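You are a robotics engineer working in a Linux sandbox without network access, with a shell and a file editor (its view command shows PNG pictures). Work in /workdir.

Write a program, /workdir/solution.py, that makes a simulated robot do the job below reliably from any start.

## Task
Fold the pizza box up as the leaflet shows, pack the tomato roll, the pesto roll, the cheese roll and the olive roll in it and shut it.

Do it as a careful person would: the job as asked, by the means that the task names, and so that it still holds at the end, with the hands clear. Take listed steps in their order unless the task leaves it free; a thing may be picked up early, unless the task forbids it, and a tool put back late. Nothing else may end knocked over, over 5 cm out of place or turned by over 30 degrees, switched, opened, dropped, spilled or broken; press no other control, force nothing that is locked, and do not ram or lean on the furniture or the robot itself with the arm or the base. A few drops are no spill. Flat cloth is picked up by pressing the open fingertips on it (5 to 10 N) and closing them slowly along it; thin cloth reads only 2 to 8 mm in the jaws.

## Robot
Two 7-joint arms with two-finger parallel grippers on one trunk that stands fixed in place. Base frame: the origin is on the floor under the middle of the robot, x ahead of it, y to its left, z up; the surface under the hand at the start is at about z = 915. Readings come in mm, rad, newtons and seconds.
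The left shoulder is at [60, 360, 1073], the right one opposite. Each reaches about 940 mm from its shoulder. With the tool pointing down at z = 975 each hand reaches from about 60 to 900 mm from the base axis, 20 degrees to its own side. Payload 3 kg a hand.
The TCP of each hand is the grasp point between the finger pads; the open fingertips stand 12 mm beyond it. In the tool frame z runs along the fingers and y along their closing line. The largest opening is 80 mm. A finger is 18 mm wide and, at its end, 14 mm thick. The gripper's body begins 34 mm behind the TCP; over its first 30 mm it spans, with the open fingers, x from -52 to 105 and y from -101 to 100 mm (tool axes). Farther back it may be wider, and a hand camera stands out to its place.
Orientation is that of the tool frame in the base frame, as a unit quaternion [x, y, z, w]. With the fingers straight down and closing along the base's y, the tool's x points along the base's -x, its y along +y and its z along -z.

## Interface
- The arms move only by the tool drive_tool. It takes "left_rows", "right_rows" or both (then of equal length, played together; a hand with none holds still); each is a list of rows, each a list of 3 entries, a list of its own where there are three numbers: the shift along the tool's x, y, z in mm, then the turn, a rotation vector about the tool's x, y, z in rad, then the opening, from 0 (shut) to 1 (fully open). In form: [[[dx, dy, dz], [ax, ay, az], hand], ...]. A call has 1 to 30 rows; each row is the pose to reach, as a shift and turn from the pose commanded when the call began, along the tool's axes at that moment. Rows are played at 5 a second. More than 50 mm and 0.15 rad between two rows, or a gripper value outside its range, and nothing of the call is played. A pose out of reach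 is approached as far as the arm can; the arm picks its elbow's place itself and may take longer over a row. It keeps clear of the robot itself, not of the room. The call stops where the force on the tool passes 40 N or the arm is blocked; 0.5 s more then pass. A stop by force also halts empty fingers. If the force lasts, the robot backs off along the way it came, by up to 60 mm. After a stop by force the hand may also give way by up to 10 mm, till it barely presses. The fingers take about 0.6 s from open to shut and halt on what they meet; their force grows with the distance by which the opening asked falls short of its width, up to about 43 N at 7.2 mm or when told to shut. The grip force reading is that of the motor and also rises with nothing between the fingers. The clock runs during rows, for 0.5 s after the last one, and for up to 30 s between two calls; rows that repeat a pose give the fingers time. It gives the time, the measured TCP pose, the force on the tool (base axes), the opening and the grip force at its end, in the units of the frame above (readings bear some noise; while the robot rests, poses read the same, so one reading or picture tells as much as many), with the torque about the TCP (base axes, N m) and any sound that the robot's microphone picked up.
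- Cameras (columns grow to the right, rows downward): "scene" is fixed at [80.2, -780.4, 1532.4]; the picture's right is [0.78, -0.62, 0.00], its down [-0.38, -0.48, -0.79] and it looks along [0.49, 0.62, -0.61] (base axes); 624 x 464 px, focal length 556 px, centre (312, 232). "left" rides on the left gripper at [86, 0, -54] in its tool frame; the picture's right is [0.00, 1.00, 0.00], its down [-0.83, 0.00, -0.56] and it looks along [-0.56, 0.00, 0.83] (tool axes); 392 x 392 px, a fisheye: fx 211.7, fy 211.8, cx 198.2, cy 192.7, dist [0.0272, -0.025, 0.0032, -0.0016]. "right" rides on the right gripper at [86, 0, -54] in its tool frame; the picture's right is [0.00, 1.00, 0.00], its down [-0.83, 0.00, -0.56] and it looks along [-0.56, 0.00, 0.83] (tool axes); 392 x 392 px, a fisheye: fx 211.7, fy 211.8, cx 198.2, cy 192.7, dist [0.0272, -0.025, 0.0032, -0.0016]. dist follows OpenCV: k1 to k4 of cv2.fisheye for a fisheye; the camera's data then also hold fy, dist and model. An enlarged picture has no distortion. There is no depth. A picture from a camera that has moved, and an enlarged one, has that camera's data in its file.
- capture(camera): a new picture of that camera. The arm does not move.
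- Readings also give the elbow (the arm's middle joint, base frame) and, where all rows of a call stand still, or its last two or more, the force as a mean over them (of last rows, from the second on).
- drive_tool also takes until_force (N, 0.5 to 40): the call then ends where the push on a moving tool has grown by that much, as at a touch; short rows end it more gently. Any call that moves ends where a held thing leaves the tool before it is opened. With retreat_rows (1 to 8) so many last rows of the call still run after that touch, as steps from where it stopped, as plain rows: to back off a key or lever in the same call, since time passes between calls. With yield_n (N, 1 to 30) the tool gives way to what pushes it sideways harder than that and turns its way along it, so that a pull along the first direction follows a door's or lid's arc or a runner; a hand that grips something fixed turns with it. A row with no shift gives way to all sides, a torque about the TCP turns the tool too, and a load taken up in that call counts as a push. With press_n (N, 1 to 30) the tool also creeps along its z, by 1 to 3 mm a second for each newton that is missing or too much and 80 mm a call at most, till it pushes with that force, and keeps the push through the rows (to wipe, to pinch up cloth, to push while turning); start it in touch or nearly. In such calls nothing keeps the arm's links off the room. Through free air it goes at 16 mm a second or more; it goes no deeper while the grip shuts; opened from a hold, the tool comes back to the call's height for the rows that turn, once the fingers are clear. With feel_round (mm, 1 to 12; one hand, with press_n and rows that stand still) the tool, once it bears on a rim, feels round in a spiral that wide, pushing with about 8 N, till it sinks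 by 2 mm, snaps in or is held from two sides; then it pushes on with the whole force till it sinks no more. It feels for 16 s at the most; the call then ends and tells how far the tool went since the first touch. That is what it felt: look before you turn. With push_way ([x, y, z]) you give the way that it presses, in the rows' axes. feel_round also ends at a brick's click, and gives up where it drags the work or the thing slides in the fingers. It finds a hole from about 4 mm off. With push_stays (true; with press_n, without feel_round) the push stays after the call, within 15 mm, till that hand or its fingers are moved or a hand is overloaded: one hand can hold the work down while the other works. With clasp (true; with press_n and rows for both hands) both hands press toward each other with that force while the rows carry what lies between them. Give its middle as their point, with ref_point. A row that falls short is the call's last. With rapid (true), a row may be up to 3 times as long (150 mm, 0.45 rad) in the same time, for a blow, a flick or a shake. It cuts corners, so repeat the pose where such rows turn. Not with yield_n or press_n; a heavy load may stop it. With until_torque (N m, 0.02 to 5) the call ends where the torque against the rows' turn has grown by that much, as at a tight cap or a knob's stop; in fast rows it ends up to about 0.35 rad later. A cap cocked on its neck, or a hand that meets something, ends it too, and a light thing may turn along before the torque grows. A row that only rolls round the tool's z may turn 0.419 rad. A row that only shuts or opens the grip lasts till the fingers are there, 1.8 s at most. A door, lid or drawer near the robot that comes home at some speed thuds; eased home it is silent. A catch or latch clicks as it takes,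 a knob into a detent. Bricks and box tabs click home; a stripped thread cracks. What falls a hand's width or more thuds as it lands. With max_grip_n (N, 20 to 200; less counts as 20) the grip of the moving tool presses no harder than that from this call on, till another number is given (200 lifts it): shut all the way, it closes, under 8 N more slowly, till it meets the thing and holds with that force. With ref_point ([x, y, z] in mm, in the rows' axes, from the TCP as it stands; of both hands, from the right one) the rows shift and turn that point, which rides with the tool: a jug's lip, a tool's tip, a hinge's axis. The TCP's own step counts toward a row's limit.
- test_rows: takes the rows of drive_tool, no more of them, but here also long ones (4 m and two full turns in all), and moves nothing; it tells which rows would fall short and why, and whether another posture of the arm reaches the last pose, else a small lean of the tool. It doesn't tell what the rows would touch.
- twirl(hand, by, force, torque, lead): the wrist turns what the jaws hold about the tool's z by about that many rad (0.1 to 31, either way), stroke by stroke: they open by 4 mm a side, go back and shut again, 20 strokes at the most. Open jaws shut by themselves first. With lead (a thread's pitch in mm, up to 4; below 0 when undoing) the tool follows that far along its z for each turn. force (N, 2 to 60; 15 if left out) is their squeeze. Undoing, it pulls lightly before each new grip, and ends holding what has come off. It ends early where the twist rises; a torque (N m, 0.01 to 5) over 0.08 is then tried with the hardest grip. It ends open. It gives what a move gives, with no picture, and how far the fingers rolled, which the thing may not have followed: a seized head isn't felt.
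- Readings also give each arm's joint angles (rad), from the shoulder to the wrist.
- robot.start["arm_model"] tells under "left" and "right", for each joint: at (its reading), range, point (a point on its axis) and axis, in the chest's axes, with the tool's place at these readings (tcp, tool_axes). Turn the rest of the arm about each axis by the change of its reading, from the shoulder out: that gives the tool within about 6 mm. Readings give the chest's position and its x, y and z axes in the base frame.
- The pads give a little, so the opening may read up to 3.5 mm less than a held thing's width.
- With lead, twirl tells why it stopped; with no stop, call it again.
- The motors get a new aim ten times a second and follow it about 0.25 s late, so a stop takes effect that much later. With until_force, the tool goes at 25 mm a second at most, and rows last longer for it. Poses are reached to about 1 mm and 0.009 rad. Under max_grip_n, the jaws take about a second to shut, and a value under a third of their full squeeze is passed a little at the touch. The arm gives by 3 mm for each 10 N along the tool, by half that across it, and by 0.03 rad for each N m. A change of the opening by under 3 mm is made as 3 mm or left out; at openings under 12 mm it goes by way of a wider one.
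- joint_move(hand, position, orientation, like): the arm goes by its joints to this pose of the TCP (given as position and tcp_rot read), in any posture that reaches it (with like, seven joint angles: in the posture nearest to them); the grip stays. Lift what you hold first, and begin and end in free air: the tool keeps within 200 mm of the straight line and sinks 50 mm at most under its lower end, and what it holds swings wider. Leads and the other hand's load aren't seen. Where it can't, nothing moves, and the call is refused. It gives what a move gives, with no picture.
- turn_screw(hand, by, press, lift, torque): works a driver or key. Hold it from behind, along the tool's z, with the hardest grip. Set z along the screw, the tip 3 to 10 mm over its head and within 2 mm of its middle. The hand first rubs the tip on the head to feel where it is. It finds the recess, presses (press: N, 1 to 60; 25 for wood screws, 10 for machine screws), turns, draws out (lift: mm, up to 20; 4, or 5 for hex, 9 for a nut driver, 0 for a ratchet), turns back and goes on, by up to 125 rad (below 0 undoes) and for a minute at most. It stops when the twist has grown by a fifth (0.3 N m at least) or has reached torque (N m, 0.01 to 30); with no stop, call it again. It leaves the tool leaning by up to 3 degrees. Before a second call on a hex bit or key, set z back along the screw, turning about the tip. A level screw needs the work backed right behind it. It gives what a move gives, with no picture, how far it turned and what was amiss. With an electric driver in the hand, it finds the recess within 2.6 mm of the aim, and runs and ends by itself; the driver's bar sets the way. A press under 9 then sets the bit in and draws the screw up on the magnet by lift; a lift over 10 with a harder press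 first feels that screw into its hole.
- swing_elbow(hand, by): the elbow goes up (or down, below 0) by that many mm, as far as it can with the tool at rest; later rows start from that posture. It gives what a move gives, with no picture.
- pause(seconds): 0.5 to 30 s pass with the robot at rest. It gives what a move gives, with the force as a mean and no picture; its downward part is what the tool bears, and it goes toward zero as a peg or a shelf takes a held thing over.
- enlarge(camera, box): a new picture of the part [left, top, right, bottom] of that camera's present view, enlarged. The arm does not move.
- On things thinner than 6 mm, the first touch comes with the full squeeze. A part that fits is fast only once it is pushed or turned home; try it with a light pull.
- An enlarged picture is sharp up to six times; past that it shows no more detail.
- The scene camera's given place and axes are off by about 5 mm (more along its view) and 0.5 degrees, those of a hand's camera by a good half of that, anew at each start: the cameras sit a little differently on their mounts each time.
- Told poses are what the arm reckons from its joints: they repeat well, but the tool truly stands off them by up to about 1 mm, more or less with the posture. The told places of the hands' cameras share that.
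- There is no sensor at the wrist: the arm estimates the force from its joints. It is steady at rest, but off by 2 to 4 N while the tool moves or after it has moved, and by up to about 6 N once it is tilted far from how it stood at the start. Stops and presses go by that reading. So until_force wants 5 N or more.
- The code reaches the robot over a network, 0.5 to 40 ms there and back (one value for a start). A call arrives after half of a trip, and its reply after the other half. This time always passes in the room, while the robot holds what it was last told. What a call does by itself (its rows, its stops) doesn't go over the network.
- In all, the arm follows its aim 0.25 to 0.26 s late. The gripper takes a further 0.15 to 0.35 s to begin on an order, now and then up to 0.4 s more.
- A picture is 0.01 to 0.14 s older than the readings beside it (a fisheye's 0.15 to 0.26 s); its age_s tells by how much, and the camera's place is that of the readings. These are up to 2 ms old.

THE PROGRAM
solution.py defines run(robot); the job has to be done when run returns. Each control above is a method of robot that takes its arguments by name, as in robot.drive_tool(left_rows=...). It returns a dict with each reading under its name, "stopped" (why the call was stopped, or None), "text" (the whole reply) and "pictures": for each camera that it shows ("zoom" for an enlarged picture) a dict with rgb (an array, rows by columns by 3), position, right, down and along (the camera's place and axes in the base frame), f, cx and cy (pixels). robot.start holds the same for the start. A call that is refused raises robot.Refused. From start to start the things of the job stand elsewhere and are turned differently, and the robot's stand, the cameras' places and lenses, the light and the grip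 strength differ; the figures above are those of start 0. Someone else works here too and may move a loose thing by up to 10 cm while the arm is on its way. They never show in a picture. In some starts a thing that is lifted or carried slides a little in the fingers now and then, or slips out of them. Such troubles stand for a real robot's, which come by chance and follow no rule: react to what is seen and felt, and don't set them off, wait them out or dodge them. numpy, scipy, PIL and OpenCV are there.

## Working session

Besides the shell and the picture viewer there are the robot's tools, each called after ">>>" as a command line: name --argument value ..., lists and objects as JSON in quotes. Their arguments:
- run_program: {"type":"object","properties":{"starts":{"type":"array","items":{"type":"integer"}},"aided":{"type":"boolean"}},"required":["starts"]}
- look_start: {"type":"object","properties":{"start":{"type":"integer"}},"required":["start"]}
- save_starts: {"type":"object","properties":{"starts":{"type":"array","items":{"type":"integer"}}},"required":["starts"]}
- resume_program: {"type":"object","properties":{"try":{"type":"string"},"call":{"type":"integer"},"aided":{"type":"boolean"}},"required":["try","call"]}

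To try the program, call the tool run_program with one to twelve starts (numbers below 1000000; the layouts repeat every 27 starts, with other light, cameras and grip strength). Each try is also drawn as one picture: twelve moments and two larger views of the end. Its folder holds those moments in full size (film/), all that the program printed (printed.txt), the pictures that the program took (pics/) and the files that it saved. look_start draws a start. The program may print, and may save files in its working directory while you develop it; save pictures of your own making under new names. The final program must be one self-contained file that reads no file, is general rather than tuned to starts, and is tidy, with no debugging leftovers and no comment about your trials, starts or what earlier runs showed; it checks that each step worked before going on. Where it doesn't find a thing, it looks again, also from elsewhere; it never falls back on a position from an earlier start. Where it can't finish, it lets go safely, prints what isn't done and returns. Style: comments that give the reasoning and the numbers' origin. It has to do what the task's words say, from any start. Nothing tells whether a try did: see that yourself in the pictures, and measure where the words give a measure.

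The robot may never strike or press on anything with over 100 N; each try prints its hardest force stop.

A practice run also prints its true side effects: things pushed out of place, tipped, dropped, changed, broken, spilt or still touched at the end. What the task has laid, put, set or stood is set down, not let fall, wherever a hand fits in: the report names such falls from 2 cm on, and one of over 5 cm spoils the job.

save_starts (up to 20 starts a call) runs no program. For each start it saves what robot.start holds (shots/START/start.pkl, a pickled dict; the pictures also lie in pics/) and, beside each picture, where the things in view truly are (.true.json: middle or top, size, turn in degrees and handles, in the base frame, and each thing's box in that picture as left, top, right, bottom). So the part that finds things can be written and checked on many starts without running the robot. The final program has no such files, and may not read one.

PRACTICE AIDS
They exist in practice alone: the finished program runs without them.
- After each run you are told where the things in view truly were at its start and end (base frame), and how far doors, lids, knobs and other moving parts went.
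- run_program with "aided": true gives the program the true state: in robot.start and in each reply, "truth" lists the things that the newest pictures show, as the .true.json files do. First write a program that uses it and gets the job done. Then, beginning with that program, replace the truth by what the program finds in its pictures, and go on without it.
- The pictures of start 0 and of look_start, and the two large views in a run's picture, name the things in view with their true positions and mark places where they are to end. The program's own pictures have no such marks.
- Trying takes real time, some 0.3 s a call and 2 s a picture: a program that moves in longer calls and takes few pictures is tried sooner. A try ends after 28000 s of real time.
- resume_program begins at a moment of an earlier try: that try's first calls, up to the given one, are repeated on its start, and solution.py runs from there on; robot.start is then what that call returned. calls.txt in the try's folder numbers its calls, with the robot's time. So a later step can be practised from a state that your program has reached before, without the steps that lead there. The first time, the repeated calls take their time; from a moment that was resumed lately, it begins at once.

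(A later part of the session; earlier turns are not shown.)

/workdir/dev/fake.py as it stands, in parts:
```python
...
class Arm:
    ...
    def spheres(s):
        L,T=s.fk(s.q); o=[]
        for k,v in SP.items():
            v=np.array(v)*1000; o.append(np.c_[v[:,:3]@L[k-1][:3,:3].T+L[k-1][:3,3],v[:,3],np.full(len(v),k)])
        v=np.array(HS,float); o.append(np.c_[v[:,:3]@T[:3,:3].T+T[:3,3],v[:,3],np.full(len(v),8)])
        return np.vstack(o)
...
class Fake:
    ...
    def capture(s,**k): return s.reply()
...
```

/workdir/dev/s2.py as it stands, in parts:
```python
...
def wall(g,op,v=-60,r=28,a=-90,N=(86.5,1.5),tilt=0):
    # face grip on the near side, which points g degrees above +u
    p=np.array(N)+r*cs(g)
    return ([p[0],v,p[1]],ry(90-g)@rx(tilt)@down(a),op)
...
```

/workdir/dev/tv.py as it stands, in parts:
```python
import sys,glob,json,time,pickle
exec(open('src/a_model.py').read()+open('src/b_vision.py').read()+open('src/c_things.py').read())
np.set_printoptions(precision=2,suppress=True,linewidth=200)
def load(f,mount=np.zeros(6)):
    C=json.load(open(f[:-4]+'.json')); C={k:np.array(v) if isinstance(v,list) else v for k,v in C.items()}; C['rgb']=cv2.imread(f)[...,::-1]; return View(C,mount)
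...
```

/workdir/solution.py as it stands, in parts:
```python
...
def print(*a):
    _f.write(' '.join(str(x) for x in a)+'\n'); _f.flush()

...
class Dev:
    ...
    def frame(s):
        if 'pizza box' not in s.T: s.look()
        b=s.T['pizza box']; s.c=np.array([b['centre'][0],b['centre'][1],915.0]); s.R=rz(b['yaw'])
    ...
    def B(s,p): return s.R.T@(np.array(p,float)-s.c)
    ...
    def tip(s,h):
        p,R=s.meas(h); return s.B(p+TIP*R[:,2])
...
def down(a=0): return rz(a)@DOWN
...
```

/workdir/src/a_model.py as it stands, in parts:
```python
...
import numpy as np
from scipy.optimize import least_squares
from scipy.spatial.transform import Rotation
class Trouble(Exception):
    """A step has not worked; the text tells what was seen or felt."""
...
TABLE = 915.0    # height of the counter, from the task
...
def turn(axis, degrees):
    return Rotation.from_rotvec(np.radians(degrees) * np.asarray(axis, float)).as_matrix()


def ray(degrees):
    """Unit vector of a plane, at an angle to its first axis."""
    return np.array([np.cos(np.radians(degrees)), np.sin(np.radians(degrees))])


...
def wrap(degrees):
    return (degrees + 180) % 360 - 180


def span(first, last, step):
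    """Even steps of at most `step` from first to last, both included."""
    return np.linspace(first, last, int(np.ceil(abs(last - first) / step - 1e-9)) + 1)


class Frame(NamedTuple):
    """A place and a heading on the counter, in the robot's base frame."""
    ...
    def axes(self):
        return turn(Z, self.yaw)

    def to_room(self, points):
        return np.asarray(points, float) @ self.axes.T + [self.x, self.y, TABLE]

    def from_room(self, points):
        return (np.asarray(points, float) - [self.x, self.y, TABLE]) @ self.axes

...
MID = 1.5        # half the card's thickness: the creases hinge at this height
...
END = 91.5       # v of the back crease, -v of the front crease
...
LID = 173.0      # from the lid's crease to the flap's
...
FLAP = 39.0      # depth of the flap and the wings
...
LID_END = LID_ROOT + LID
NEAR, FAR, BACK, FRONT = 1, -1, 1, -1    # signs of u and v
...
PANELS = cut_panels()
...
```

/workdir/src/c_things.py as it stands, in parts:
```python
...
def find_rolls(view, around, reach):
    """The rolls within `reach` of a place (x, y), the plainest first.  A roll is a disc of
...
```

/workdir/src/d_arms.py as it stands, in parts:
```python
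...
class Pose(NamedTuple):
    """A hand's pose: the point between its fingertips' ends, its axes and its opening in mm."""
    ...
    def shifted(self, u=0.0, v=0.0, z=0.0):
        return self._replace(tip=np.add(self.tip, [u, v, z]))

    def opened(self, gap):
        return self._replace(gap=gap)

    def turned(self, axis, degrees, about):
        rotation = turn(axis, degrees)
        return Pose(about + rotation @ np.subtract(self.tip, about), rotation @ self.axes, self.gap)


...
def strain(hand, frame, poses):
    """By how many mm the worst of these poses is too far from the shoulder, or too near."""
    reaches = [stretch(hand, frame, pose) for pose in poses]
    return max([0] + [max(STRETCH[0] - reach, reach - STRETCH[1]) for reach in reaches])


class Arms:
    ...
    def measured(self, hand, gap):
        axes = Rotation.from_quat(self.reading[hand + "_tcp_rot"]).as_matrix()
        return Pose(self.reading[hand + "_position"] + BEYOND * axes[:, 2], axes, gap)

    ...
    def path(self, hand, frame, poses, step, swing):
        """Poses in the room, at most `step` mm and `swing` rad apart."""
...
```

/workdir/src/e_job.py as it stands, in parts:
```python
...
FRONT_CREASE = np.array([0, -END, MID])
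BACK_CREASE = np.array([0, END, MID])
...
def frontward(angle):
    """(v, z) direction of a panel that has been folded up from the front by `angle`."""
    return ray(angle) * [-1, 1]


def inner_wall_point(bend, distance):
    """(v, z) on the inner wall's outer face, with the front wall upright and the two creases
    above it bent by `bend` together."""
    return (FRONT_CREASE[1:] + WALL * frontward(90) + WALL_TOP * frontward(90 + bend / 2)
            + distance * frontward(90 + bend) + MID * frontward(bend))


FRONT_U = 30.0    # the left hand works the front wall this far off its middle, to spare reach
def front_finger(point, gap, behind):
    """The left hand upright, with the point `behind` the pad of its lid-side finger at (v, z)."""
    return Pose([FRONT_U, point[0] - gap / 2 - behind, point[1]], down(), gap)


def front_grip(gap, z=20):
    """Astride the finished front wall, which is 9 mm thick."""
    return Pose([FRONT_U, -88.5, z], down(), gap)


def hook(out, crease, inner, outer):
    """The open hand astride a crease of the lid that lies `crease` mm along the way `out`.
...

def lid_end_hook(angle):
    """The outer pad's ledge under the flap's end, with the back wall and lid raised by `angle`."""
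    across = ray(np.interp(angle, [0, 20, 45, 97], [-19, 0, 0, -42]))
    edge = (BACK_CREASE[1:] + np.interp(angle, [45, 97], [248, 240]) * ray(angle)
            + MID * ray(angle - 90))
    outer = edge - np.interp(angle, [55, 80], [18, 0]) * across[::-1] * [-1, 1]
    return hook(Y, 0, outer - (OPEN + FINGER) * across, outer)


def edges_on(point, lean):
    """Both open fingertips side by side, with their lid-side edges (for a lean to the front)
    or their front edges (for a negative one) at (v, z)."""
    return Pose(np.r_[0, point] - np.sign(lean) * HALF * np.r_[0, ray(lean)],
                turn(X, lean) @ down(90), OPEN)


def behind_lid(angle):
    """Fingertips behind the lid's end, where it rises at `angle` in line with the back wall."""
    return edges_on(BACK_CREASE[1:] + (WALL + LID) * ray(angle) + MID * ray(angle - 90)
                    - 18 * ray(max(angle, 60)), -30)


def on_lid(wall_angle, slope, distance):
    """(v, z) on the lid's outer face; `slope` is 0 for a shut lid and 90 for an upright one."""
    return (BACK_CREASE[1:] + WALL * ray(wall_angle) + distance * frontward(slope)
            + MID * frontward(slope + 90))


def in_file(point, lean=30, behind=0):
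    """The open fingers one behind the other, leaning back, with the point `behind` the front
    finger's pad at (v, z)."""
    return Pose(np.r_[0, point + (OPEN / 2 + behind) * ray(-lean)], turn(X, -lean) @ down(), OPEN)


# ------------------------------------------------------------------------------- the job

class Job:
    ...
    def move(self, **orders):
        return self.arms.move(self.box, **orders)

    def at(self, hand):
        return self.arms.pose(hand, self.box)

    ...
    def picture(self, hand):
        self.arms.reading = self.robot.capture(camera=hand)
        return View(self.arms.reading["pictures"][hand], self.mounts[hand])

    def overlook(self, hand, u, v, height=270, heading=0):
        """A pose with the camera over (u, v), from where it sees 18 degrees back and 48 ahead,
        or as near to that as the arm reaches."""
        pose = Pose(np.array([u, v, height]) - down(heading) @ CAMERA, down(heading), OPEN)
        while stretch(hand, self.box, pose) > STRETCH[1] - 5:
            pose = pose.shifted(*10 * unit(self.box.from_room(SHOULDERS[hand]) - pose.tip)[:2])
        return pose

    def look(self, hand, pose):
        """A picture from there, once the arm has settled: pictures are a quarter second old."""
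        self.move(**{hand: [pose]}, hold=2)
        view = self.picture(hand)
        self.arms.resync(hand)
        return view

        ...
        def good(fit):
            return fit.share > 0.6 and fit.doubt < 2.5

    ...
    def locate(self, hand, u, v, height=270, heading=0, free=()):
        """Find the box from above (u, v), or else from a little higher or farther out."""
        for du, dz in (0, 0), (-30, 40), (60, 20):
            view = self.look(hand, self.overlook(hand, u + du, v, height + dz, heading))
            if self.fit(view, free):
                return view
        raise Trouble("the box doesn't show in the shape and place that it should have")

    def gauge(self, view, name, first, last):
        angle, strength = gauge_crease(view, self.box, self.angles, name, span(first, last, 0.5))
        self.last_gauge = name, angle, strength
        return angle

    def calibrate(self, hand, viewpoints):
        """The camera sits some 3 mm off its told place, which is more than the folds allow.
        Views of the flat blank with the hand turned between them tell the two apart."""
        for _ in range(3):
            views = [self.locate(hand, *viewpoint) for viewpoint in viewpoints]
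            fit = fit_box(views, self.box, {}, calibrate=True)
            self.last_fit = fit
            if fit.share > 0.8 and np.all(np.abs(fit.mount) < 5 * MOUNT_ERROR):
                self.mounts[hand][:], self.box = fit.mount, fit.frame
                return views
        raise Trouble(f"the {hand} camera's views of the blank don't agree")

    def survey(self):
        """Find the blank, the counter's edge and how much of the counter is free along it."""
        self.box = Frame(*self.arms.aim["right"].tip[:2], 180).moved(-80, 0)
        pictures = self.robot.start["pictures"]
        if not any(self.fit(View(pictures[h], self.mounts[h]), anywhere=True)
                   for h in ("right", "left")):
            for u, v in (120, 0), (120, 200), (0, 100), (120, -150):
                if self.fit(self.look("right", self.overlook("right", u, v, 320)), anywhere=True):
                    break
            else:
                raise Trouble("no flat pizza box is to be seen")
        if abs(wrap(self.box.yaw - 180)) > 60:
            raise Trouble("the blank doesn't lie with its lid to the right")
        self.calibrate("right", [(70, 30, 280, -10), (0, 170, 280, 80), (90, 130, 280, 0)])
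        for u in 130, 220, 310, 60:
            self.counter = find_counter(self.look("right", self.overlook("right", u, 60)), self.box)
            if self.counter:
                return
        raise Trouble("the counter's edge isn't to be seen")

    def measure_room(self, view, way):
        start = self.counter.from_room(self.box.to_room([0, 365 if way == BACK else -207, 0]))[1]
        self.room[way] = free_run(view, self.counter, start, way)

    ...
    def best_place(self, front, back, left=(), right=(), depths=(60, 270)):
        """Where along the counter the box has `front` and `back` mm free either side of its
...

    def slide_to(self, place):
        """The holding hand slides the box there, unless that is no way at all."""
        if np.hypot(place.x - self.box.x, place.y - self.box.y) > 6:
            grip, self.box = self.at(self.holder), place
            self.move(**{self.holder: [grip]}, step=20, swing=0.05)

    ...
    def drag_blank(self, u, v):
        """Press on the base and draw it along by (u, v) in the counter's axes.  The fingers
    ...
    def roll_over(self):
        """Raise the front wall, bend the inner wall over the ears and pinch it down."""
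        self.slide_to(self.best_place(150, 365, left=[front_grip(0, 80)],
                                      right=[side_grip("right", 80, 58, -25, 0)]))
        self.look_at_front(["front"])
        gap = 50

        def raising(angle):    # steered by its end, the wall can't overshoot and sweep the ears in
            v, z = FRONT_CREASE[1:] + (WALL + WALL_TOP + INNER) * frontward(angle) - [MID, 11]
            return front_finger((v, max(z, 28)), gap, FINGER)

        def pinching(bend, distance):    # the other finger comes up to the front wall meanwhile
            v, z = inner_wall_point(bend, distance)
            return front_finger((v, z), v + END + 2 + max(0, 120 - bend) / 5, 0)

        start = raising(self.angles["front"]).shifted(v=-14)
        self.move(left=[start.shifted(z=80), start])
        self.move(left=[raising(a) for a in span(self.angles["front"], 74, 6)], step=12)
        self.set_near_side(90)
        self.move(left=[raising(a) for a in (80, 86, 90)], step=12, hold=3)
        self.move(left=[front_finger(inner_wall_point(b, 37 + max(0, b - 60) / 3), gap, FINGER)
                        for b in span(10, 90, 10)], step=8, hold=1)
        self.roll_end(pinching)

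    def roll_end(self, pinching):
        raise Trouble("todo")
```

```bash
cd /workdir && python3 - <<'E'
s=open('src/e_job.py').read()
i=s.index('        self.roll_end(pinching)')
s=s[:i]+'''        self.move(left=[pinching(b, np.interp(b, [90, 120, 152], [32, 33, 38]))
                        for b in span(96, 152, 6.5)], hold=2)
        # The tabs drag over the base before they snap through, so the hand eases up meanwhile.
        z = self.at("left").tip[2]
        for gap in 22, 18, 14, 10, 0:
            z += 0.6
            self.move(left=[front_finger((-END - 2 + max(gap, 10) - gap / 2 + gap / 2, z), gap, 0)
                            ._replace(tip=np.array([FRONT_U, -END - 2 + max(gap, 10) / 2, z]))],
                      hold=2, may_stop=True)
        self.grasp("left", front_grip(0, z - 4), 3 * 2 * MID)
        self.angles.update({"front": 90, "top": 81, "inner": 99, ("side", NEAR): 89,
                            ("side", FAR): 89, ("ear", NEAR, FRONT): 90, ("ear", FAR, FRONT): 90})

    def seat_tabs(self):
        """A push on the wall's top clicks both tabs home in their slots."""
        top = Pose([0, -86, 58], down(), 0)
        self.holder = "right"
        self.move(left=[self.at("left").opened(32)], hold=2)
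        self.move(left=[front_grip(32, 70), top.shifted(z=12)], hold=1)
        self.move(left=[top], step=10, hold=2)
        self.move(left=[top.shifted(z=-14)], step=5, until_force=12, may_stop=True)
        self.clicked = "click" in self.arms.reading["text"]
        self.move(left=[top.shifted(z=17)])

    def hold_front_wall(self):
        self.move(left=[front_grip(32, 75)], hold=2)
        self.move(left=[front_grip(32)], step=20)
        self.grasp("left", front_grip(0), 3 * 2 * MID)
        grip = self.at("right").opened(40)
        self.move(right=[grip], hold=3)
        self.move(right=[grip.shifted(z=70)])

    # -- the back wall and the lid

    def pinch_back_ear(self, s):
        """The back wall can't sweep in an ear that stands at 70 degrees: it would lift it by its
        corner.  Pinched against its side, to 152 degrees, the ear keeps a right angle."""
        def astride(u, v, gap, z=10):
            return Pose([s * u, v, z], down(90 - 17.5 * s), gap)

        self.move(right=[astride(74, 122, 46, 80), astride(74, 122, 46)], step=30)
        self.move(right=[astride(74, 65, 46)], step=8)
        self.move(right=[astride(76, 63, 36)] * 3 + [astride(77.5, 61.5, 28)] * 3
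                  + [astride(78, 61, 22)], hold=20)
        self.move(right=[astride(74, 65, 46)], hold=2)
        self.move(right=[astride(74, 115, 46), astride(74, 115, 46, 80)], step=20)
        self.angles["ear", s, BACK] = 89

    def pinch_back_ears(self):
        self.slide_to(self.best_place(118, 480, left=[front_grip(0)], right=[
            hook_on(("wing", s), *HOOK_STROKE[i]) for s in (NEAR, FAR) for i in (0, -1)],
            depths=(60, 170)))
        self.locate("right", 60, 200, 250, 30)
        for s in NEAR, FAR:
            self.pinch_back_ear(s)
        view = self.locate("right", 60, 200, 250, 30)
        for s in NEAR, FAR:
            self.gauge(view, ("ear", s, BACK), 30, 130)

    def tipped(self, *angles):
        """The left hand's grip with the box tipped onto its front crease, which lifts the lid's end."""
        return [self.level_grip.turned(X, a, FRONT_CREASE - MID * (Y + Z)) for a in angles]

    def raise_back_wall(self):
        self.level_grip = self.at("left")
        start = hook(Y, LID_END + FLAP, (-83, 39), (7, 8))
        self.move(left=self.tipped(8), right=[start.shifted(z=120)], step=30)
        self.move(right=[start], step=25)
        self.move(right=[lid_end_hook(6)], step=8)
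        self.move(left=self.tipped(7, 5, 3, 1, 0), right=[lid_end_hook(a) for a in span(9, 21, 3)])
        self.move(right=[lid_end_hook(a) for a in (26, 32, 38, *span(45, 97, 6.5))], hold=12)
        self.move(right=[lid_end_hook(a) for a in span(91, 45, 6.6)] + [lid_end_hook(45).shifted(z=70)])
        self.angles["back"] = 48
        self.locate("right", 120, 200, 340, 0, free=["back"])

    def fold_on_lid(self, name, stroke):
        """One finger presses the lid flat; the other takes the panel's edge up on its pad's ledge
        and, closing, bends it through that much of the hook's stroke."""
        self.level_grip = self.at("left")
        above = hook_on(name, (-47, 39), (43, 8))
        radius = np.linalg.norm((above.tip - BACK_CREASE)[1:])

        def lowering(angle):
            return Pose(np.r_[above.tip[0], BACK_CREASE[1:] + radius * ray(angle + 8)],
                        turn(X, min(15, angle / 2)) @ above.axes, OPEN)

        way = [lowering(a) for a in span(max(25, self.angles["back"] + 7), 15, 10)]
        self.move(left=self.tipped(10), right=[way[0].shifted(z=60), way[0]])
        self.move(right=way + [above], step=25)
        self.move(right=[hook_on(name, (-65, 39), (25, 8))], step=6)
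        self.move(left=self.tipped(0), hold=1)
        flat = hook_on(name, *HOOK_STROKE[0])
        self.move(right=[hook_on(name, (-67, 28), (25, 6)), hook_on(name, (-67.5, 16), (25, 5)),
                         hook_on(name, (-67.5, 8), (25, 4)), flat], step=5)
        press = dict(press_n=20, push_stays=True)
        self.move(right=[flat], hold=5, **press)
        # The jaws only make steps of 3 mm or more, so they get a new order every other row.
        corners = np.array([outer for _, outer in HOOK_STROKE])
        way = [hook_on(name, HOOK_STROKE[0][0], [np.interp(t, range(len(corners)), c) for c in corners.T])
               for t in np.linspace(0, stroke, 2 * int(2.5 * stroke) + 1)]

        def stairs(poses):
            return [pose.opened(poses[i | 1].gap) for i, pose in enumerate(poses)]

        self.move(right=stairs(way[1:]), **press)
        self.move(right=way[-1:], hold=14, **press)
        self.move(right=stairs(way[-2:-14:-1]), **press)
        off = self.at("right")
        outer = [np.interp(stroke * (1 - 6 / int(2.5 * stroke)), range(len(corners)), c) for c in corners.T]
        off = hook_on(name, (-67.5, 17), np.add(outer, [8, 12]))
        off = off.opened(min(OPEN, off.gap + 16))
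        self.move(right=[off] + [off.turned(X, a, BACK_CREASE)._replace(axes=turn(X, a / 2) @ off.axes)
                                 for a in (10, 20)], step=30)
        self.angles.update({"back": 0, name: 56 if name == "flap" else 90})
        view = self.locate("right", 70, 240, 260, 20)
        self.gauge(view, name, 10, 130)

    def fold_lid(self):
        self.fold_on_lid(("wing", FAR), 6)
        self.fold_on_lid(("wing", NEAR), 6)
        self.fold_on_lid("flap", 2.8)

    def raise_lid(self):
        """Pressing the lid flat has undone the back wall's fold; this makes it good."""
        self.level_grip = self.at("left")
        start = behind_lid(21).shifted(v=35, z=-5)
        self.move(left=self.tipped(15), right=[start.shifted(z=90), start], step=30)
        self.move(right=[behind_lid(21)], step=10)
        self.move(left=self.tipped(0), hold=1)
        self.move(right=[behind_lid(a) for a in span(27, 98.5, 6.5)], hold=12)
        end = behind_lid(45)
        self.move(right=[behind_lid(a) for a in span(91, 45, 6.6)]
                  + [end.shifted(v=30), end.shifted(v=60, z=100)])
        self.angles["back"] = 35
        self.locate("right", 120, 200, 340, 0, free=["back"])

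    # -- the rolls

    def set_box_down(self):
        self.slide_to(self.best_place(
            118, 440, left=[front_stop()] + [at_roll(place, 10, 0) for place in PLACES],
            right=[behind_lid(21), behind_lid(80), lid_pinch(11)], depths=(60, 160)))
        self.move(left=[self.at("left").opened(32)], hold=2)
        self.move(left=[self.at("left").shifted(z=90)])
        self.holder = None
        self.locate("right", 120, 150, 340, 0, free=["back"])
        self.rest("right")

    def rest(self, hand):
        """Out of the other hand's way."""
        pose = self.overlook(hand, 150, 420 if hand == "right" else -520, 330)
        self.move(**{hand: [self.at(hand)._replace(tip=np.r_[self.at(hand).tip[:2], pose.tip[2]]), pose]})

    def rolls_outside(self):
        """The rolls that lie outside the box, in its frame."""
        tin = self.box.from_room(self.counter.to_room([-120, self.room[FRONT] - 100, 0]))
        view = self.look("left", self.overlook("left", tin[0] + 70, tin[1], 280))
        return find_rolls(view, self.box.to_room(tin), 170)

    def pack(self):
        rolls = self.rolls_outside()
        if len(rolls) < 4:
            raise Trouble("rolls")
        rolls = rolls[:4]
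        _, order = linear_sum_assignment([[np.linalg.norm(r.hue - hue) for r in rolls]
                                          for hue in FILLINGS.values()])
        spots = [self.box.from_room([*rolls[i].place, TABLE])[:2] for i in order]

        def effort(hand, spot, place):
            return (hand == "right") + strain(hand, self.box, [at_roll(spot, 11, 0), at_roll(place, 11, 0)])

        _, places = linear_sum_assignment([[min(effort(h, spot, place) for h in SHOULDERS)
                                            for place in PLACES] for spot in spots])
        last = "left"
        for spot, place in zip(spots, PLACES[places]):
            hand = min(SHOULDERS, key=lambda h: effort(h, spot, place))
            if hand != last:
                self.rest(last)
            last = hand
            self.pack_roll(hand, spot, place)
        if last == "right":
            self.rest(last)

    def pack_roll(self, hand, spot, place):
        heading = -45 * np.sign(place[0] * place[1])
        self.move(**{hand: [at_roll(spot, 160, heading)]})
        view = self.look(hand, at_roll(spot, 80, heading))
        found = find_rolls(view, self.box.to_room([*spot, 0]), 20)
        if not found:
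            raise Trouble("roll gone")
        spot = self.box.from_room([*found[0].place, TABLE])[:2]
        self.last_roll = found[0]
        self.move(**{hand: [at_roll(spot, 45, heading), at_roll(spot, 11, heading)]}, step=20)
        self.move(**{hand: [at_roll(spot, 11, heading, 43.5)]}, hold=5, may_stop=True)
        self.move(**{hand: [at_roll(spot, 68, heading, 43.5), at_roll(place, 68, heading, 43.5)]}, step=30)
        self.move(**{hand: [at_roll(place, 30, heading, 43.5)]}, step=20)
        self.move(**{hand: [at_roll(place, 10, heading, 43.5)]}, step=6)
        self.move(**{hand: [at_roll(place, 10, heading, 59)]}, hold=3)
        self.move(**{hand: [at_roll(place, 85, heading, 59)]})
        view = self.look(hand, at_roll(place, 120, heading))
        found = find_rolls(view, self.box.to_room([*place, 0]), 20)
        self.last_roll = found[0] if found else None

    # -- shutting

    def shut(self):
        self.locate("right", 120, 150, 340, 0, free=["back"])
        self.move(left=[Pose([0, -130, 150], turn(X, 30) @ down(45), OPEN), edges_on((-115, 100), 60),
                        edges_on((-110, 46), 60)])
        self.move(left=[front_stop()], step=8)
        start = behind_lid(21).shifted(v=25)
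        self.move(right=[start.shifted(v=30, z=120), start], step=30)
        self.move(right=[behind_lid(a) for a in span(21, 79.5, 6.5)], step=25)

        def low(wall_angle, slope):
            return edges_on(on_lid(wall_angle, slope, 70), -40)

        self.move(right=[edges_on((131, 176), -40), low(80, 100), low(90, 90)], step=15)
        self.move(right=[low(90, slope) for slope in span(83, 38, 7.5)], step=10, hold=12)
        self.move(right=[low(90, slope) for slope in span(45, 90, 15)]
                  + [low(70, 110), low(70, 110).shifted(v=110)], step=20)

        def pushing(wall_angle, slope, distance):
            return in_file(on_lid(wall_angle, slope, distance), behind=FINGER)

        def sinking(slope):
            rise = np.tan(np.radians(slope))
            return in_file(np.array([26.7, 51 + 64.8 * rise + max(0, 13 * rise - 7.5)]))

        way = [pushing(a, 155 - a, 64) for a in span(45, 90, 7.5)]
        self.move(right=[way[0].shifted(v=70), way[0]])
        self.move(right=way, step=15)
        self.move(right=[pushing(90, slope, 70) for slope in span(59, 41, 6)] + [sinking(35)], step=8)
        self.move(right=[sinking(slope) for slope in (29, 23, 19)] + [lid_pinch(17)], step=5)

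        def on_flap(slope, angle):
            return edges_on(on_lid(90, slope, LID) - MID * frontward(slope + 90)
                            + 15 * frontward(angle - 90) + MID * frontward(angle), 45)

        self.move(left=[edges_on((-118, 48), 60), edges_on((-118, 95), 50), edges_on((-98, 100), 45)],
                  step=25)
        self.move(left=[on_flap(17, a) for a in span(58, -5, 7)], step=3, hold=1)
        slopes = span(16, 10.6, 0.9)
        self.move(left=[on_flap(slope, -5) for slope in slopes],
                  right=[lid_pinch(slope) for slope in slopes], hold=1)
        self.move(left=[on_flap(10.6, -5).shifted(v=-20, z=2)], step=5)
        self.move(left=[edges_on(point, 55) for point in ((-105, 115), (-62, 115), (-62, 104))], step=20)
        self.move(left=[edges_on((-62, 63), 55)], step=5, until_force=14, may_stop=True, hold=10)
        off = lid_pinch(11).shifted(v=15, z=5)
        self.move(left=[edges_on((-62, 90), 55), edges_on((-150, 200), 55)], right=[off, off.shifted(z=200)])
        self.angles.update({"back": 90, "lid": 90, "flap": 90})
        self.locate("right", 70, 60, 260, 0)


STEPS = ["survey", "bring_to_edge", "take_near_side", "start_far_side", "fold_far_side", "fold_far_ears",
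         "fold_near_side", "fold_last_ear", "start_front_wall", "roll_over", "seat_tabs", "hold_front_wall",
         "pinch_back_ears", "raise_back_wall", "fold_lid", "raise_lid", "set_box_down", "pack", "shut"]


def run(robot):
    job = Job(robot)
    for step in STEPS:
        getattr(job, step)()
'''
s=s.replace('''            self.move(left=[front_finger((-END - 2 + max(gap, 10) - gap / 2 + gap / 2, z), gap, 0)
                            ._replace(tip=np.array([FRONT_U, -END - 2 + max(gap, 10) / 2, z]))],
                      hold=2, may_stop=True)''','''            self.move(left=[front_grip(gap, z).shifted(v=max(0, gap - 10) / 2)], hold=2, may_stop=True)''')
s=s.replace('''def lid_end_hook(angle):''','''def hook_on(name, inner, outer):
    return hook(*PANELS[name][1:3], inner, outer)


# The hook's two corners, from under a flat wing to where that is bent to 156 degrees.
HOOK_STROKE = [((-67.5, 4), outer) for outer in
               ((25, 4), (16.5, 10), (6.5, 16), (-3.5, 22), (-13.5, 24), (-21.5, 20), (-25.5, 16))]


def lid_end_hook(angle):''')
s=s.replace('''# ------------------------------------------------------------------------------- the job
''','''def lid_pinch(slope):
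    """The front finger on the lid, with the other's pad behind the back wall."""
    return in_file(np.array([END + MID, 32.4]) + OPEN * frontward(13 + slope), 13 + slope)


def front_stop():
    """The left fingertips against the front wall, so that the box can't slide off."""
    return edges_on((-END - MID, 46), 60)


PLACES = 33.0 * np.array([(FAR, BACK), (NEAR, BACK), (FAR, FRONT), (NEAR, FRONT)])


def at_roll(place, z, heading, gap=64):
    return Pose(np.r_[place, z], down(heading), gap)


# ------------------------------------------------------------------------------- the job
''')
open('src/e_job.py','w').write(s)
a=open('src/a_model.py').read().replace('import least_squares','import least_squares, linear_sum_assignment'); open('src/a_model.py','w').write(a)
E
cat > dev/dbg.py <<'E'


# ===== development harness (not part of the program) =====
import pickle, base64, traceback
np.set_printoptions(precision=1, suppress=True, linewidth=200)
_log = open('log.txt', 'w')
def L(*a):
    _log.write(' '.join(str(x) for x in a) + '\n'); _log.flush()
def _tn(name):
    if isinstance(name, str):
        return 'pizza box ' + {'front': 'front wall', 'top': 'wall top', 'inner': 'inner wall', 'back': 'back wall', 'lid': 'lid', 'flap': 'lid flap'}[name]
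    side = 'right' if name[1] == 1 else 'left'
    return f'pizza box {side} ' + ('side' if name[0] == 'side' else 'lid wing' if name[0] == 'wing' else ('back' if name[2] == 1 else 'front') + ' ear')
class Spy:
    def __init__(s, r, n=0):
        s.r = r; s.n = n; s.start = r.start; s.Refused = r.Refused; s.T = {}; s.t = r.start.get('t', 0)
    def __getattr__(s, k):
        def call(**a):
            s.n += 1
            r = getattr(s.r, k)(**a)
            s.t = r.get('t', s.t)
            if r.get('truth') and r.get('pictures'): s.T = {t['name']: t for t in r['truth']}
            return r
        return call
    def angles(s):
        sh = lambda n: n[10:].replace('right ', 'N').replace('left ', 'F').replace('lid ', '').replace('front ear', 'fe').replace('back ear', 'be').replace(' wall', '').replace('wall ', '')
        return ' '.join(f"{sh(n)}={t['now']:.0f}" for n, t in sorted(s.T.items()) if 'now' in t and n.startswith('pizza') and abs(t['now']) > .5)
def _err(job, fr=None):
    b = job.robot.T.get('pizza box'); fr = fr or job.box
    if not b: return ''
    d = fr.from_room([*b['centre'][:2], TABLE])
    return f"true-est u {d[0]:.1f} v {d[1]:.1f} yaw {wrap(b['yaw'] - fr.yaw):.1f} tilt {b['tilt']}"
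def _wrap(cls, name, after):
    f = getattr(cls, name)
    def g(s, *a, **k):
        r = f(s, *a, **k); after(s, r, *a, **k); return r
    setattr(cls, name, g)
def _fit(s, r, view, free=(), anywhere=False):
    f = s.last_fit
    L(f"  #{s.robot.n} fit {'ok' if r else 'BAD'} {np.array(f.frame)} share {f.share:.2f} doubt {f.doubt:.1f}", {k: round(f.angles[k]) for k in free} or '', _err(s, f.frame), '|', s.robot.angles())
_wrap(Job, 'fit', _fit)
_wrap(Job, 'calibrate', lambda s, r, h, v: L('  calib', h, s.mounts[h], f'share {s.last_fit.share:.2f}', _err(s)))
_wrap(Job, 'gauge', lambda s, r, v, name, *a, **k: L('  gauge', name, r, f'str {s.last_gauge[2]:.3f}', 'true', s.robot.T.get(_tn(name), {}).get('now')))
_wrap(Job, 'measure_room', lambda s, r, v, w: L('  room', w, s.counter.to_room([0, s.room[w], 0]), 'counter', np.array(s.counter)))
_wrap(Job, 'slide_to', lambda s, r, p: L('  slid to', np.array(p), 'depth', -s.counter.from_room([p.x, p.y, TABLE])[0].round()))
_mv = Job.move
def _move(s, **k):
    hs = [h for h in SHOULDERS if h in k]; aim = {h: k[h][-1] for h in hs}
    who = traceback.extract_stack()[-2]
    try: return _mv(s, **k)
    finally:
        r = s.arms.reading; o = []
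        for h in hs:
            m = s.box.from_room(s.arms.measured(h, 0).tip)
            o.append(f"{h[0].upper()} {m} e {m - aim[h].tip} F {s.box.axes.T @ r[h + '_ft_force']} w {r[h + '_gripper_width']} g {r[h + '_grip_force']}")
        x = [l for l in r['text'].split('\n') if l.startswith('heard') or 'reach' in l]
        L(f"    m{s.robot.n} {who.name}:{who.lineno} t{r['t']:.0f}", *o, ('STOP ' + r['stopped'][:110]) if r['stopped'] else '', x or '')
        if TRACE and who.name in TRACE:
            s.robot.capture(camera='scene'); L('      >', s.robot.angles(), _err(s))
Job.move = _move
TRACE = (); RESUME = None; UNTIL = None; SCENE = True
_run = run
def run(robot):
    spy = Spy(robot, RESUME[0] if RESUME else 0); job = Job(spy); steps = STEPS
    if RESUME:
        st = pickle.loads(base64.b64decode(RESUME[2])); steps = STEPS[STEPS.index(RESUME[1]):]
        aim = st.pop('aim'); job.arms.aim = {h: Pose(*p) for h, p in aim.items()}
        job.__dict__.update(st); job.box = job.box and Frame(*job.box); job.counter = job.counter and Frame(*job.counter)
    sf = open('states.txt', 'w')
    for step in steps:
        st = {k: (tuple(v) if isinstance(v, Frame) else v) for k, v in job.__dict__.items() if k in ('box', 'counter', 'angles', 'room', 'holder', 'mounts')}
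        st['aim'] = {h: tuple(p) for h, p in job.arms.aim.items()}
        sf.write(repr((spy.n, step, base64.b64encode(pickle.dumps(st)).decode())) + '\n'); sf.flush()
        if step == UNTIL: break
        L(f'== {step} call {spy.n} t {spy.t:.0f}')
        try: getattr(job, step)()
        except Exception as e:
            L('FAILED', step, repr(e)[:300], [f'{f.name}:{f.lineno}' for f in traceback.extract_tb(e.__traceback__)][1:])
            print('FAILED', step, repr(e)[:150])
            for c in ('scene', 'left', 'right'): spy.capture(camera=c); L('  ', c, spy.angles(), _err(job))
            return
        if SCENE: spy.capture(camera='scene'); L('  end', spy.angles(), _err(job))
    print('finished')
E
cat > dev/mk.py <<'E'
# mk.py [clean] [from=RUNDIR:step] [until=step] [trace=a,b] : build solution.py
import sys,ast
s=''.join(open(f'/workdir/src/{f}.py').read().rstrip('\n')+'\n\n\n' for f in('a_model','b_vision','c_things','d_arms','e_job')).rstrip('\n')+'\n'
if 'clean' not in sys.argv:
    s+=open('/workdir/dev/dbg.py').read()
    for a in sys.argv[1:]:
        k,v=a.split('=')
        if k=='from':
            d,st=v.split(':'); r=[x for x in map(ast.literal_eval,open(f'/workdir/runs/{d}/states.txt')) if x[1]==st][0]; s+=f'RESUME={r!r}\n'; print('resume',d,'call',r[0])
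        if k=='until': s+=f'UNTIL={v!r}\n'
        if k=='trace': s+=f'TRACE={tuple(v.split(","))!r}\n'
        if k=='scene': s+=f'SCENE={v}\n'
open('/workdir/solution.py','w').write(s); compile(s,'solution.py','exec')
E
cat > dev/dry2.py <<'E'
# dry2.py [all] START|xe,y ... : kinematic dry run of the real program (vision stubbed)
import sys,os,json,traceback; sys.path.insert(0,'/workdir/dev'); from fake import *
XE={0:435,1:585,2:585,3:385,4:435,5:535,6:285,7:535,8:585,9:535,10:485,11:385,12:535,13:585}
src=''.join(open(f'/workdir/src/{f}.py').read().rstrip('\n')+'\n\n\n' for f in('a_model','b_vision','c_things','d_arms','e_job'))
every='all' in sys.argv
for a in [a for a in sys.argv[1:] if a!='all']:
    n=int(a.split(',')[0]); dy=int(a.split(',')[1]) if ',' in a else 0; T={}
    for c in('scene','left','right'):
        for t in json.load(open(f'/workdir/shots/{n}/pics/000_{c}.true.json'))['things']: T[t['name']]=t
    b=T['pizza box']; B=(b['centre'][0],b['centre'][1]+dy,b['yaw']); rolls=np.array([T[k+' roll']['centre'][:2] for k in('tomato','pesto','cheese','olive')])+[0,dy]; xe=XE[n]
    G={}; exec(src,G); f=Fake(n,B,xe); J=G['Job']; Fr=G['Frame']; tinedge=rolls[:,1].min()-60; print('start',a,B,xe)
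    def survey(s): s.box=Fr(*B); s.counter=Fr(xe,B[1],180); [s.locate('right',*v) for v in[(70,30,280,-10),(0,170,280,80),(90,130,280,0)]]
    J.survey=survey; J.fit=lambda s,*a,**k: True; J.picture=lambda s,h: None; J.gauge=lambda s,v,name,*a: s.angles[name]
    J.calibrate=lambda s,h,vs: [s.locate(h,*v) for v in vs]
    def room(s,v,w): s.room[w]=s.counter.from_room([xe,tinedge if w<0 else tinedge-640,915])[1]
    J.measure_room=room
    def bte(s): s.drag_blank(30,0); s.box=Fr(xe+76.5,B[1],180)
    J.bring_to_edge=bte
    def grasp(s,h,p,t): s.move(**{h:[p.opened(0)]},hold=3); s.holder=h
    J.grasp=grasp
    G['find_rolls']=lambda v,ar,reach: [G['Roll'](p,np.array(h)) for p,h in zip(rolls,G['FILLINGS'].values())] if reach>100 else [G['Roll'](np.array(ar[:2]),None)]
    dt=f.drive_tool
    def dt2(**k):
        r=dt(**k); g,err,lim,low=f.res; st=[x for x in traceback.extract_stack() if x.filename=='<string>' and x.name not in('move','look','locate')][-1]
        if every or g[0]<35 or max(err.values())>1 or min(low.values())<5: print('  ',st.name,st.lineno,f.rep)
        return r
    f.drive_tool=dt2; sl=J.slide_to
    def sl2(s,p): print('   slide',np.round(p),'depth',round(p.x-xe)); sl(s,p)
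    J.slide_to=sl2; job=J(f)
    for st in G['STEPS']: getattr(job,st)()
    print('   t',round(f.t))
E
python3 dev/mk.py && time python3 dev/dry2.py 0
```

```text
start 0 (628.0, -220.0, 174.0) 435Traceback (most recent call last):
  File "/workdir/dev/dry2.py", line 30, in <module>
    for st in G['STEPS']: getattr(job,st)()
                          ~~~~~~~~~~~~~~~^^
  File "/workdir/dev/dry2.py", line 12, in survey
    def survey(s): s.box=Fr(*B); s.counter=Fr(xe,B[1],180); [s.locate('right',*v) for v in[(70,30,280,-10),(0,170,280,80),(90,130,280,0)]]
                                                             ~~~~~~~~^^^^^^^^^^^^
  File "<string>", line 741, in locate
  File "<string>", line 718, in look
  File "<string>", line 697, in move
  File "<string>", line 518, in move
  File "/workdir/dev/dry2.py", line 24, in dt2
    r=dt(**k); g,err,lim,low=f.res; st=[x for x in traceback.extract_stack() if x.filename=='<string>' and x.name not in('move','look','locate')][-1]
                                       ~~~~~~~~~~~~~~~~~~~~~~~~~~~~~~~~~~~~~~~~~~~~~~~~~~~~~~~~~~~~~~~~~~~~~~~~~~~~~~~~~~~~~~~~~~~~~~~~~~~~~~~~~~^^^^
IndexError: list index out of range

real	0m1.078s
user	0m0.788s
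sys	0m0.196s
```

```bash
cd /workdir && sed -i "s/if x.filename=='<string>' and x.name not in('move','look','locate')\]/if x.name not in('move','look','locate','dt2')]/" dev/dry2.py && time python3 dev/dry2.py 0 8 6
```

```text
start 0 (628.0, -220.0, 174.0) 435
   slide [ 512. -218.  180.] depth 76
   slide [ 525. -218.  180.] depth 90
   fold_ear 922 gap 30 L7R5 r: lim 0.10 j4 low 58
   fold_ear 922 gap 31 L7R5 r: lim 0.40 j4 low 64
   fold_ear 924 gap 35 L7R5 r: lim 0.32 j4 low 63
   start_front_wall 995 gap 19 L8R6 r: lim 0.26 j4 low 70
   start_front_wall 996 gap 19 L8R6 r: lim 0.26 j4 low 70
   slide [ 525. -216.  180.] depth 90
   slide [ 525. -156.  180.] depth 90
   pinch_back_ear 1063 gap 27 L8R7 r: lim 0.34 j4 low 55
   pinch_back_ear 1064 gap 26 L8R7 r: lim 0.37 j4 low 55
   pinch_back_ear 1066 gap 27 L8R7 r: lim 0.38 j4 low 55
   pinch_back_ear 1063 gap -1 L6R5 r: lim 0.82 j4 low 55
   pinch_back_ear 1064 gap -5 L6R5 r: lim 0.87 j4 low 55
   pinch_back_ear 1066 gap -1 L6R5 r: lim 0.86 j4 low 55
   pinch_back_ear 1067 gap 12 L6R5 r: lim 0.82 j4 low 55
   slide [ 525. -159.  180.] depth 90
   shut 1228 gap 32 L6R8 r: lim 0.84 j4 low 310
   t 481
start 8 (728.0, -338.0, -165.0) 585
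   slide [ 662. -334.  180.] depth 76
   slide [ 645. -304.  180.] depth 60
   fold_ear 922 gap 19 L7R5 r: lim 0.49 j4 low 59
   fold_ear 922 gap 19 L7R5 r: lim 0.78 j4 low 64
   fold_ear 924 gap 23 L7R5 r: lim 0.73 j4 low 63
   start_front_wall 995 gap 20 L8R6 r: lim 0.54 j4 low 75
   start_front_wall 996 gap 20 L8R6 r: lim 0.54 j4 low 75
   slide [ 655. -256.  180.] depth 70
   seat_tabs 1040 gap 53 L8R8 l: ERR 1 lim 0.00 j4 low 89
   seat_tabs 1044 gap 62 L8R8 l: ERR 2 lim 0.01 j4 low 120
   slide [ 675. -243.  180.] depth 90
   pinch_back_ear 1063 gap 27 L8R7 r: lim 0.80 j4 low 55
   pinch_back_ear 1064 gap 26 L8R7 r: lim 0.80 j4 low 55
   pinch_back_ear 1066 gap 27 L8R7 r: lim 0.81 j4 low 55
   pinch_back_ear 1062 gap 32 L6R5 r: lim 0.97 j4 low 55
   pinch_back_ear 1063 gap -18 L6R5 r: lim 1.13 j4 low 55
   pinch_back_ear 1064 gap -21 L6R5 r: lim 1.11 j4 low 55
   pinch_back_ear 1066 gap -18 L6R5 r: lim 1.13 j4 low 55
   pinch_back_ear 1067 gap -4 L6R5 r: lim 1.08 j4 low 55
   pinch_back_ears 1077 gap 32 L6R5 r: lim 1.10 j4 low 134
   fold_on_lid 1109 gap 96 L6R5 l: lim 0.65 j4 low 51 r: ERR 22 lim 0.00 j4 low 149
   slide [ 645. -208.  180.] depth 60
   rest 1173 gap 254 L6R5 l: ERR 39 lim 0.01 j4 low 201
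   t 498
start 6 (534.0, -223.0, 176.0) 285
   slide [ 362. -205.  180.] depth 76
   slide [ 515. -205.  180.] depth 230
   fold_ear 922 gap 34 L7R5 r: lim 0.07 j4 low 56
   fold_ear 922 gap 34 L7R5 r: lim 0.37 j4 low 64
   start_front_wall 995 gap 19 L8R6 r: lim 0.25 j4 low 55
   start_front_wall 996 gap 19 L8R6 r: lim 0.25 j4 low 55
   slide [ 495. -205.  180.] depth 210
   slide [435. -90. 180.] depth 150
   pinch_back_ear 1063 gap 27 L8R7 r: lim 0.15 j4 low 55
   pinch_back_ear 1064 gap 26 L8R7 r: lim 0.22 j4 low 55
   pinch_back_ear 1066 gap 27 L8R7 r: lim 0.22 j4 low 55
   pinch_back_ear 1063 gap 18 L6R5 r: lim 0.57 j4 low 55
   pinch_back_ear 1064 gap 15 L6R5 r: lim 0.64 j4 low 55
   pinch_back_ear 1066 gap 18 L6R5 r: lim 0.63 j4 low 55
   pinch_back_ear 1067 gap 31 L6R5 r: lim 0.57 j4 low 55
   fold_on_lid 1109 gap 127 L8R8 l: lim 0.56 j4 low 51 r: ERR 59 lim 0.00 j4 low 136
   fold_on_lid 1110 gap 127 L8R8 r: ERR 128 lim 0.00 j4 low 136
   fold_on_lid 1111 gap 127 L8R8 r: ERR 120 lim 0.00 j4 low 136
   fold_on_lid 1114 gap 114 L8R8 r: ERR 83 lim 0.00 j4 low 45
   slide [375. -93. 180.] depth 90
   shut 1228 gap 32 L6R8 r: lim 0.51 j4 low 310
   t 487
real	0m16.370s
user	0m16.042s
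sys	0m0.082s
```

```bash
cd /workdir && cat >> dev/fake.py <<'E'
def where(f,fr):
    a,b=f.A['left'].spheres(),f.A['right'].spheres(); D=np.linalg.norm(a[:,None,:3]-b[None,:,:3],axis=2)-a[:,None,3]-b[None,:,3]
    i,j=np.unravel_index(D.argmin(),D.shape); return f"L{fr.from_room(a[i,:3]).round()} R{fr.from_room(b[j,:3]).round()} qL {f.A['left'].q.round(1)} qR {f.A['right'].q.round(1)}"
E
sed -i "s/print('  ',st.name,st.lineno,f.rep)/print('  ',st.name,st.lineno,f.rep,where(f,job.box) if os.environ.get('W') else '')/" dev/dry2.py; W=1 python3 dev/dry2.py 0 | grep -E "pinch|fold_ear"; python3 - <<'E'
import ast
for l in open('/workdir/runs/031_start0/joints.txt'):
    r=ast.literal_eval(l.replace('np.float64',''))
    if r[0] in(14,30): print(r)
E
```

```text
   fold_ear 922 gap 30 L7R5 r: lim 0.10 j4 low 58 L[131. -62. 172.] R[150.  11. 238.] qL [-1.   0.3  0.  -2.2 -0.6  2.9  0.4] qR [ 0.2 -0.2  0.  -2.6  0.   2.5 -0.8]
   fold_ear 922 gap 31 L7R5 r: lim 0.40 j4 low 64 L[131. -62. 172.] R[150.  11. 238.] qL [-1.   0.3  0.  -2.2 -0.6  2.9  0.4] qR [ 0.2 -0.2  0.  -2.6  0.   2.5 -0.8]
   fold_ear 924 gap 35 L7R5 r: lim 0.32 j4 low 63 L[131. -62. 172.] R[132.  76. 190.] qL [-1.   0.3  0.  -2.2 -0.6  2.9  0.4] qR [ 0.  -0.4  0.  -2.6  0.   2.2 -0.1]
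   pinch_back_ear 1063 gap 27 L8R7 r: lim 0.34 j4 low 55 L[ 30. -11. 112.] R[ 74.  65. 159.] qL [-0.8  0.3  0.  -2.  -0.   2.3 -1.6] qR [ 0.3 -0.2  0.  -2.7  0.   2.5 -0.1]
   pinch_back_ear 1064 gap 26 L8R7 r: lim 0.37 j4 low 55 L[ 30. -11. 112.] R[ 78.  61. 159.] qL [-0.8  0.3  0.  -2.  -0.   2.3 -1.6] qR [ 0.4 -0.2  0.  -2.7  0.   2.5 -0.1]
   pinch_back_ear 1066 gap 27 L8R7 r: lim 0.38 j4 low 55 L[ 30. -11. 112.] R[ 74.  65. 159.] qL [-0.8  0.3  0.  -2.  -0.   2.3 -1.6] qR [ 0.3 -0.2 -0.  -2.7 -0.   2.5 -0.1]
   pinch_back_ear 1063 gap -1 L6R5 r: lim 0.82 j4 low 55 L[ 32. -91. 219.] R[ 32.   8. 229.] qL [-0.8  0.3  0.  -2.  -0.   2.3 -1.6] qR [ 0.2  0.2  0.  -2.2 -0.   2.4 -0.8]
   pinch_back_ear 1064 gap -5 L6R5 r: lim 0.87 j4 low 55 L[ 32. -91. 219.] R[ 28.   4. 229.] qL [-0.8  0.3  0.  -2.  -0.   2.3 -1.6] qR [ 0.3  0.2  0.  -2.2 -0.   2.4 -0.8]
   pinch_back_ear 1066 gap -1 L6R5 r: lim 0.86 j4 low 55 L[ 32. -91. 219.] R[ 32.   8. 229.] qL [-0.8  0.3  0.  -2.  -0.   2.3 -1.6] qR [ 0.3  0.2 -0.  -2.2  0.   2.4 -0.8]
   pinch_back_ear 1067 gap 12 L6R5 r: lim 0.82 j4 low 55 L[ 32. -91. 274.] R[ 26.  48. 299.] qL [-0.8  0.3  0.  -2.  -0.   2.3 -1.6] qR [ 0.2  0.1 -0.  -2.2  0.   2.2 -0.9]
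[14, [542.2, -138.5, 945.9], [-0.002, 1.0, 0.0, -0.001], [0.663, 0.574, 0.169, 1.583, -0.108, 0.993, 0.867], [240.9, 201.0, 1294.0], [470.0, -292.6, 936.6], [-0.593, 0.806, 0.001, -0.001], [-0.166, -0.178, 0.34, 2.655, 0.098, 0.658, -1.178], [84.9, -336.1, 1397.9]]
[30, [542.3, -138.5, 946.1], [-0.002, 1.0, 0.0, -0.001], [0.663, 0.574, 0.168, 1.583, -0.106, 0.993, 0.869], [240.9, 201.0, 1294.0], [617.1, -292.1, 936.4], [0.806, -0.592, -0.001, -0.001], [-0.342, 0.241, 0.471, 2.161, -0.155, 0.77, -1.646], [211.0, -374.0, 1362.0]]
```

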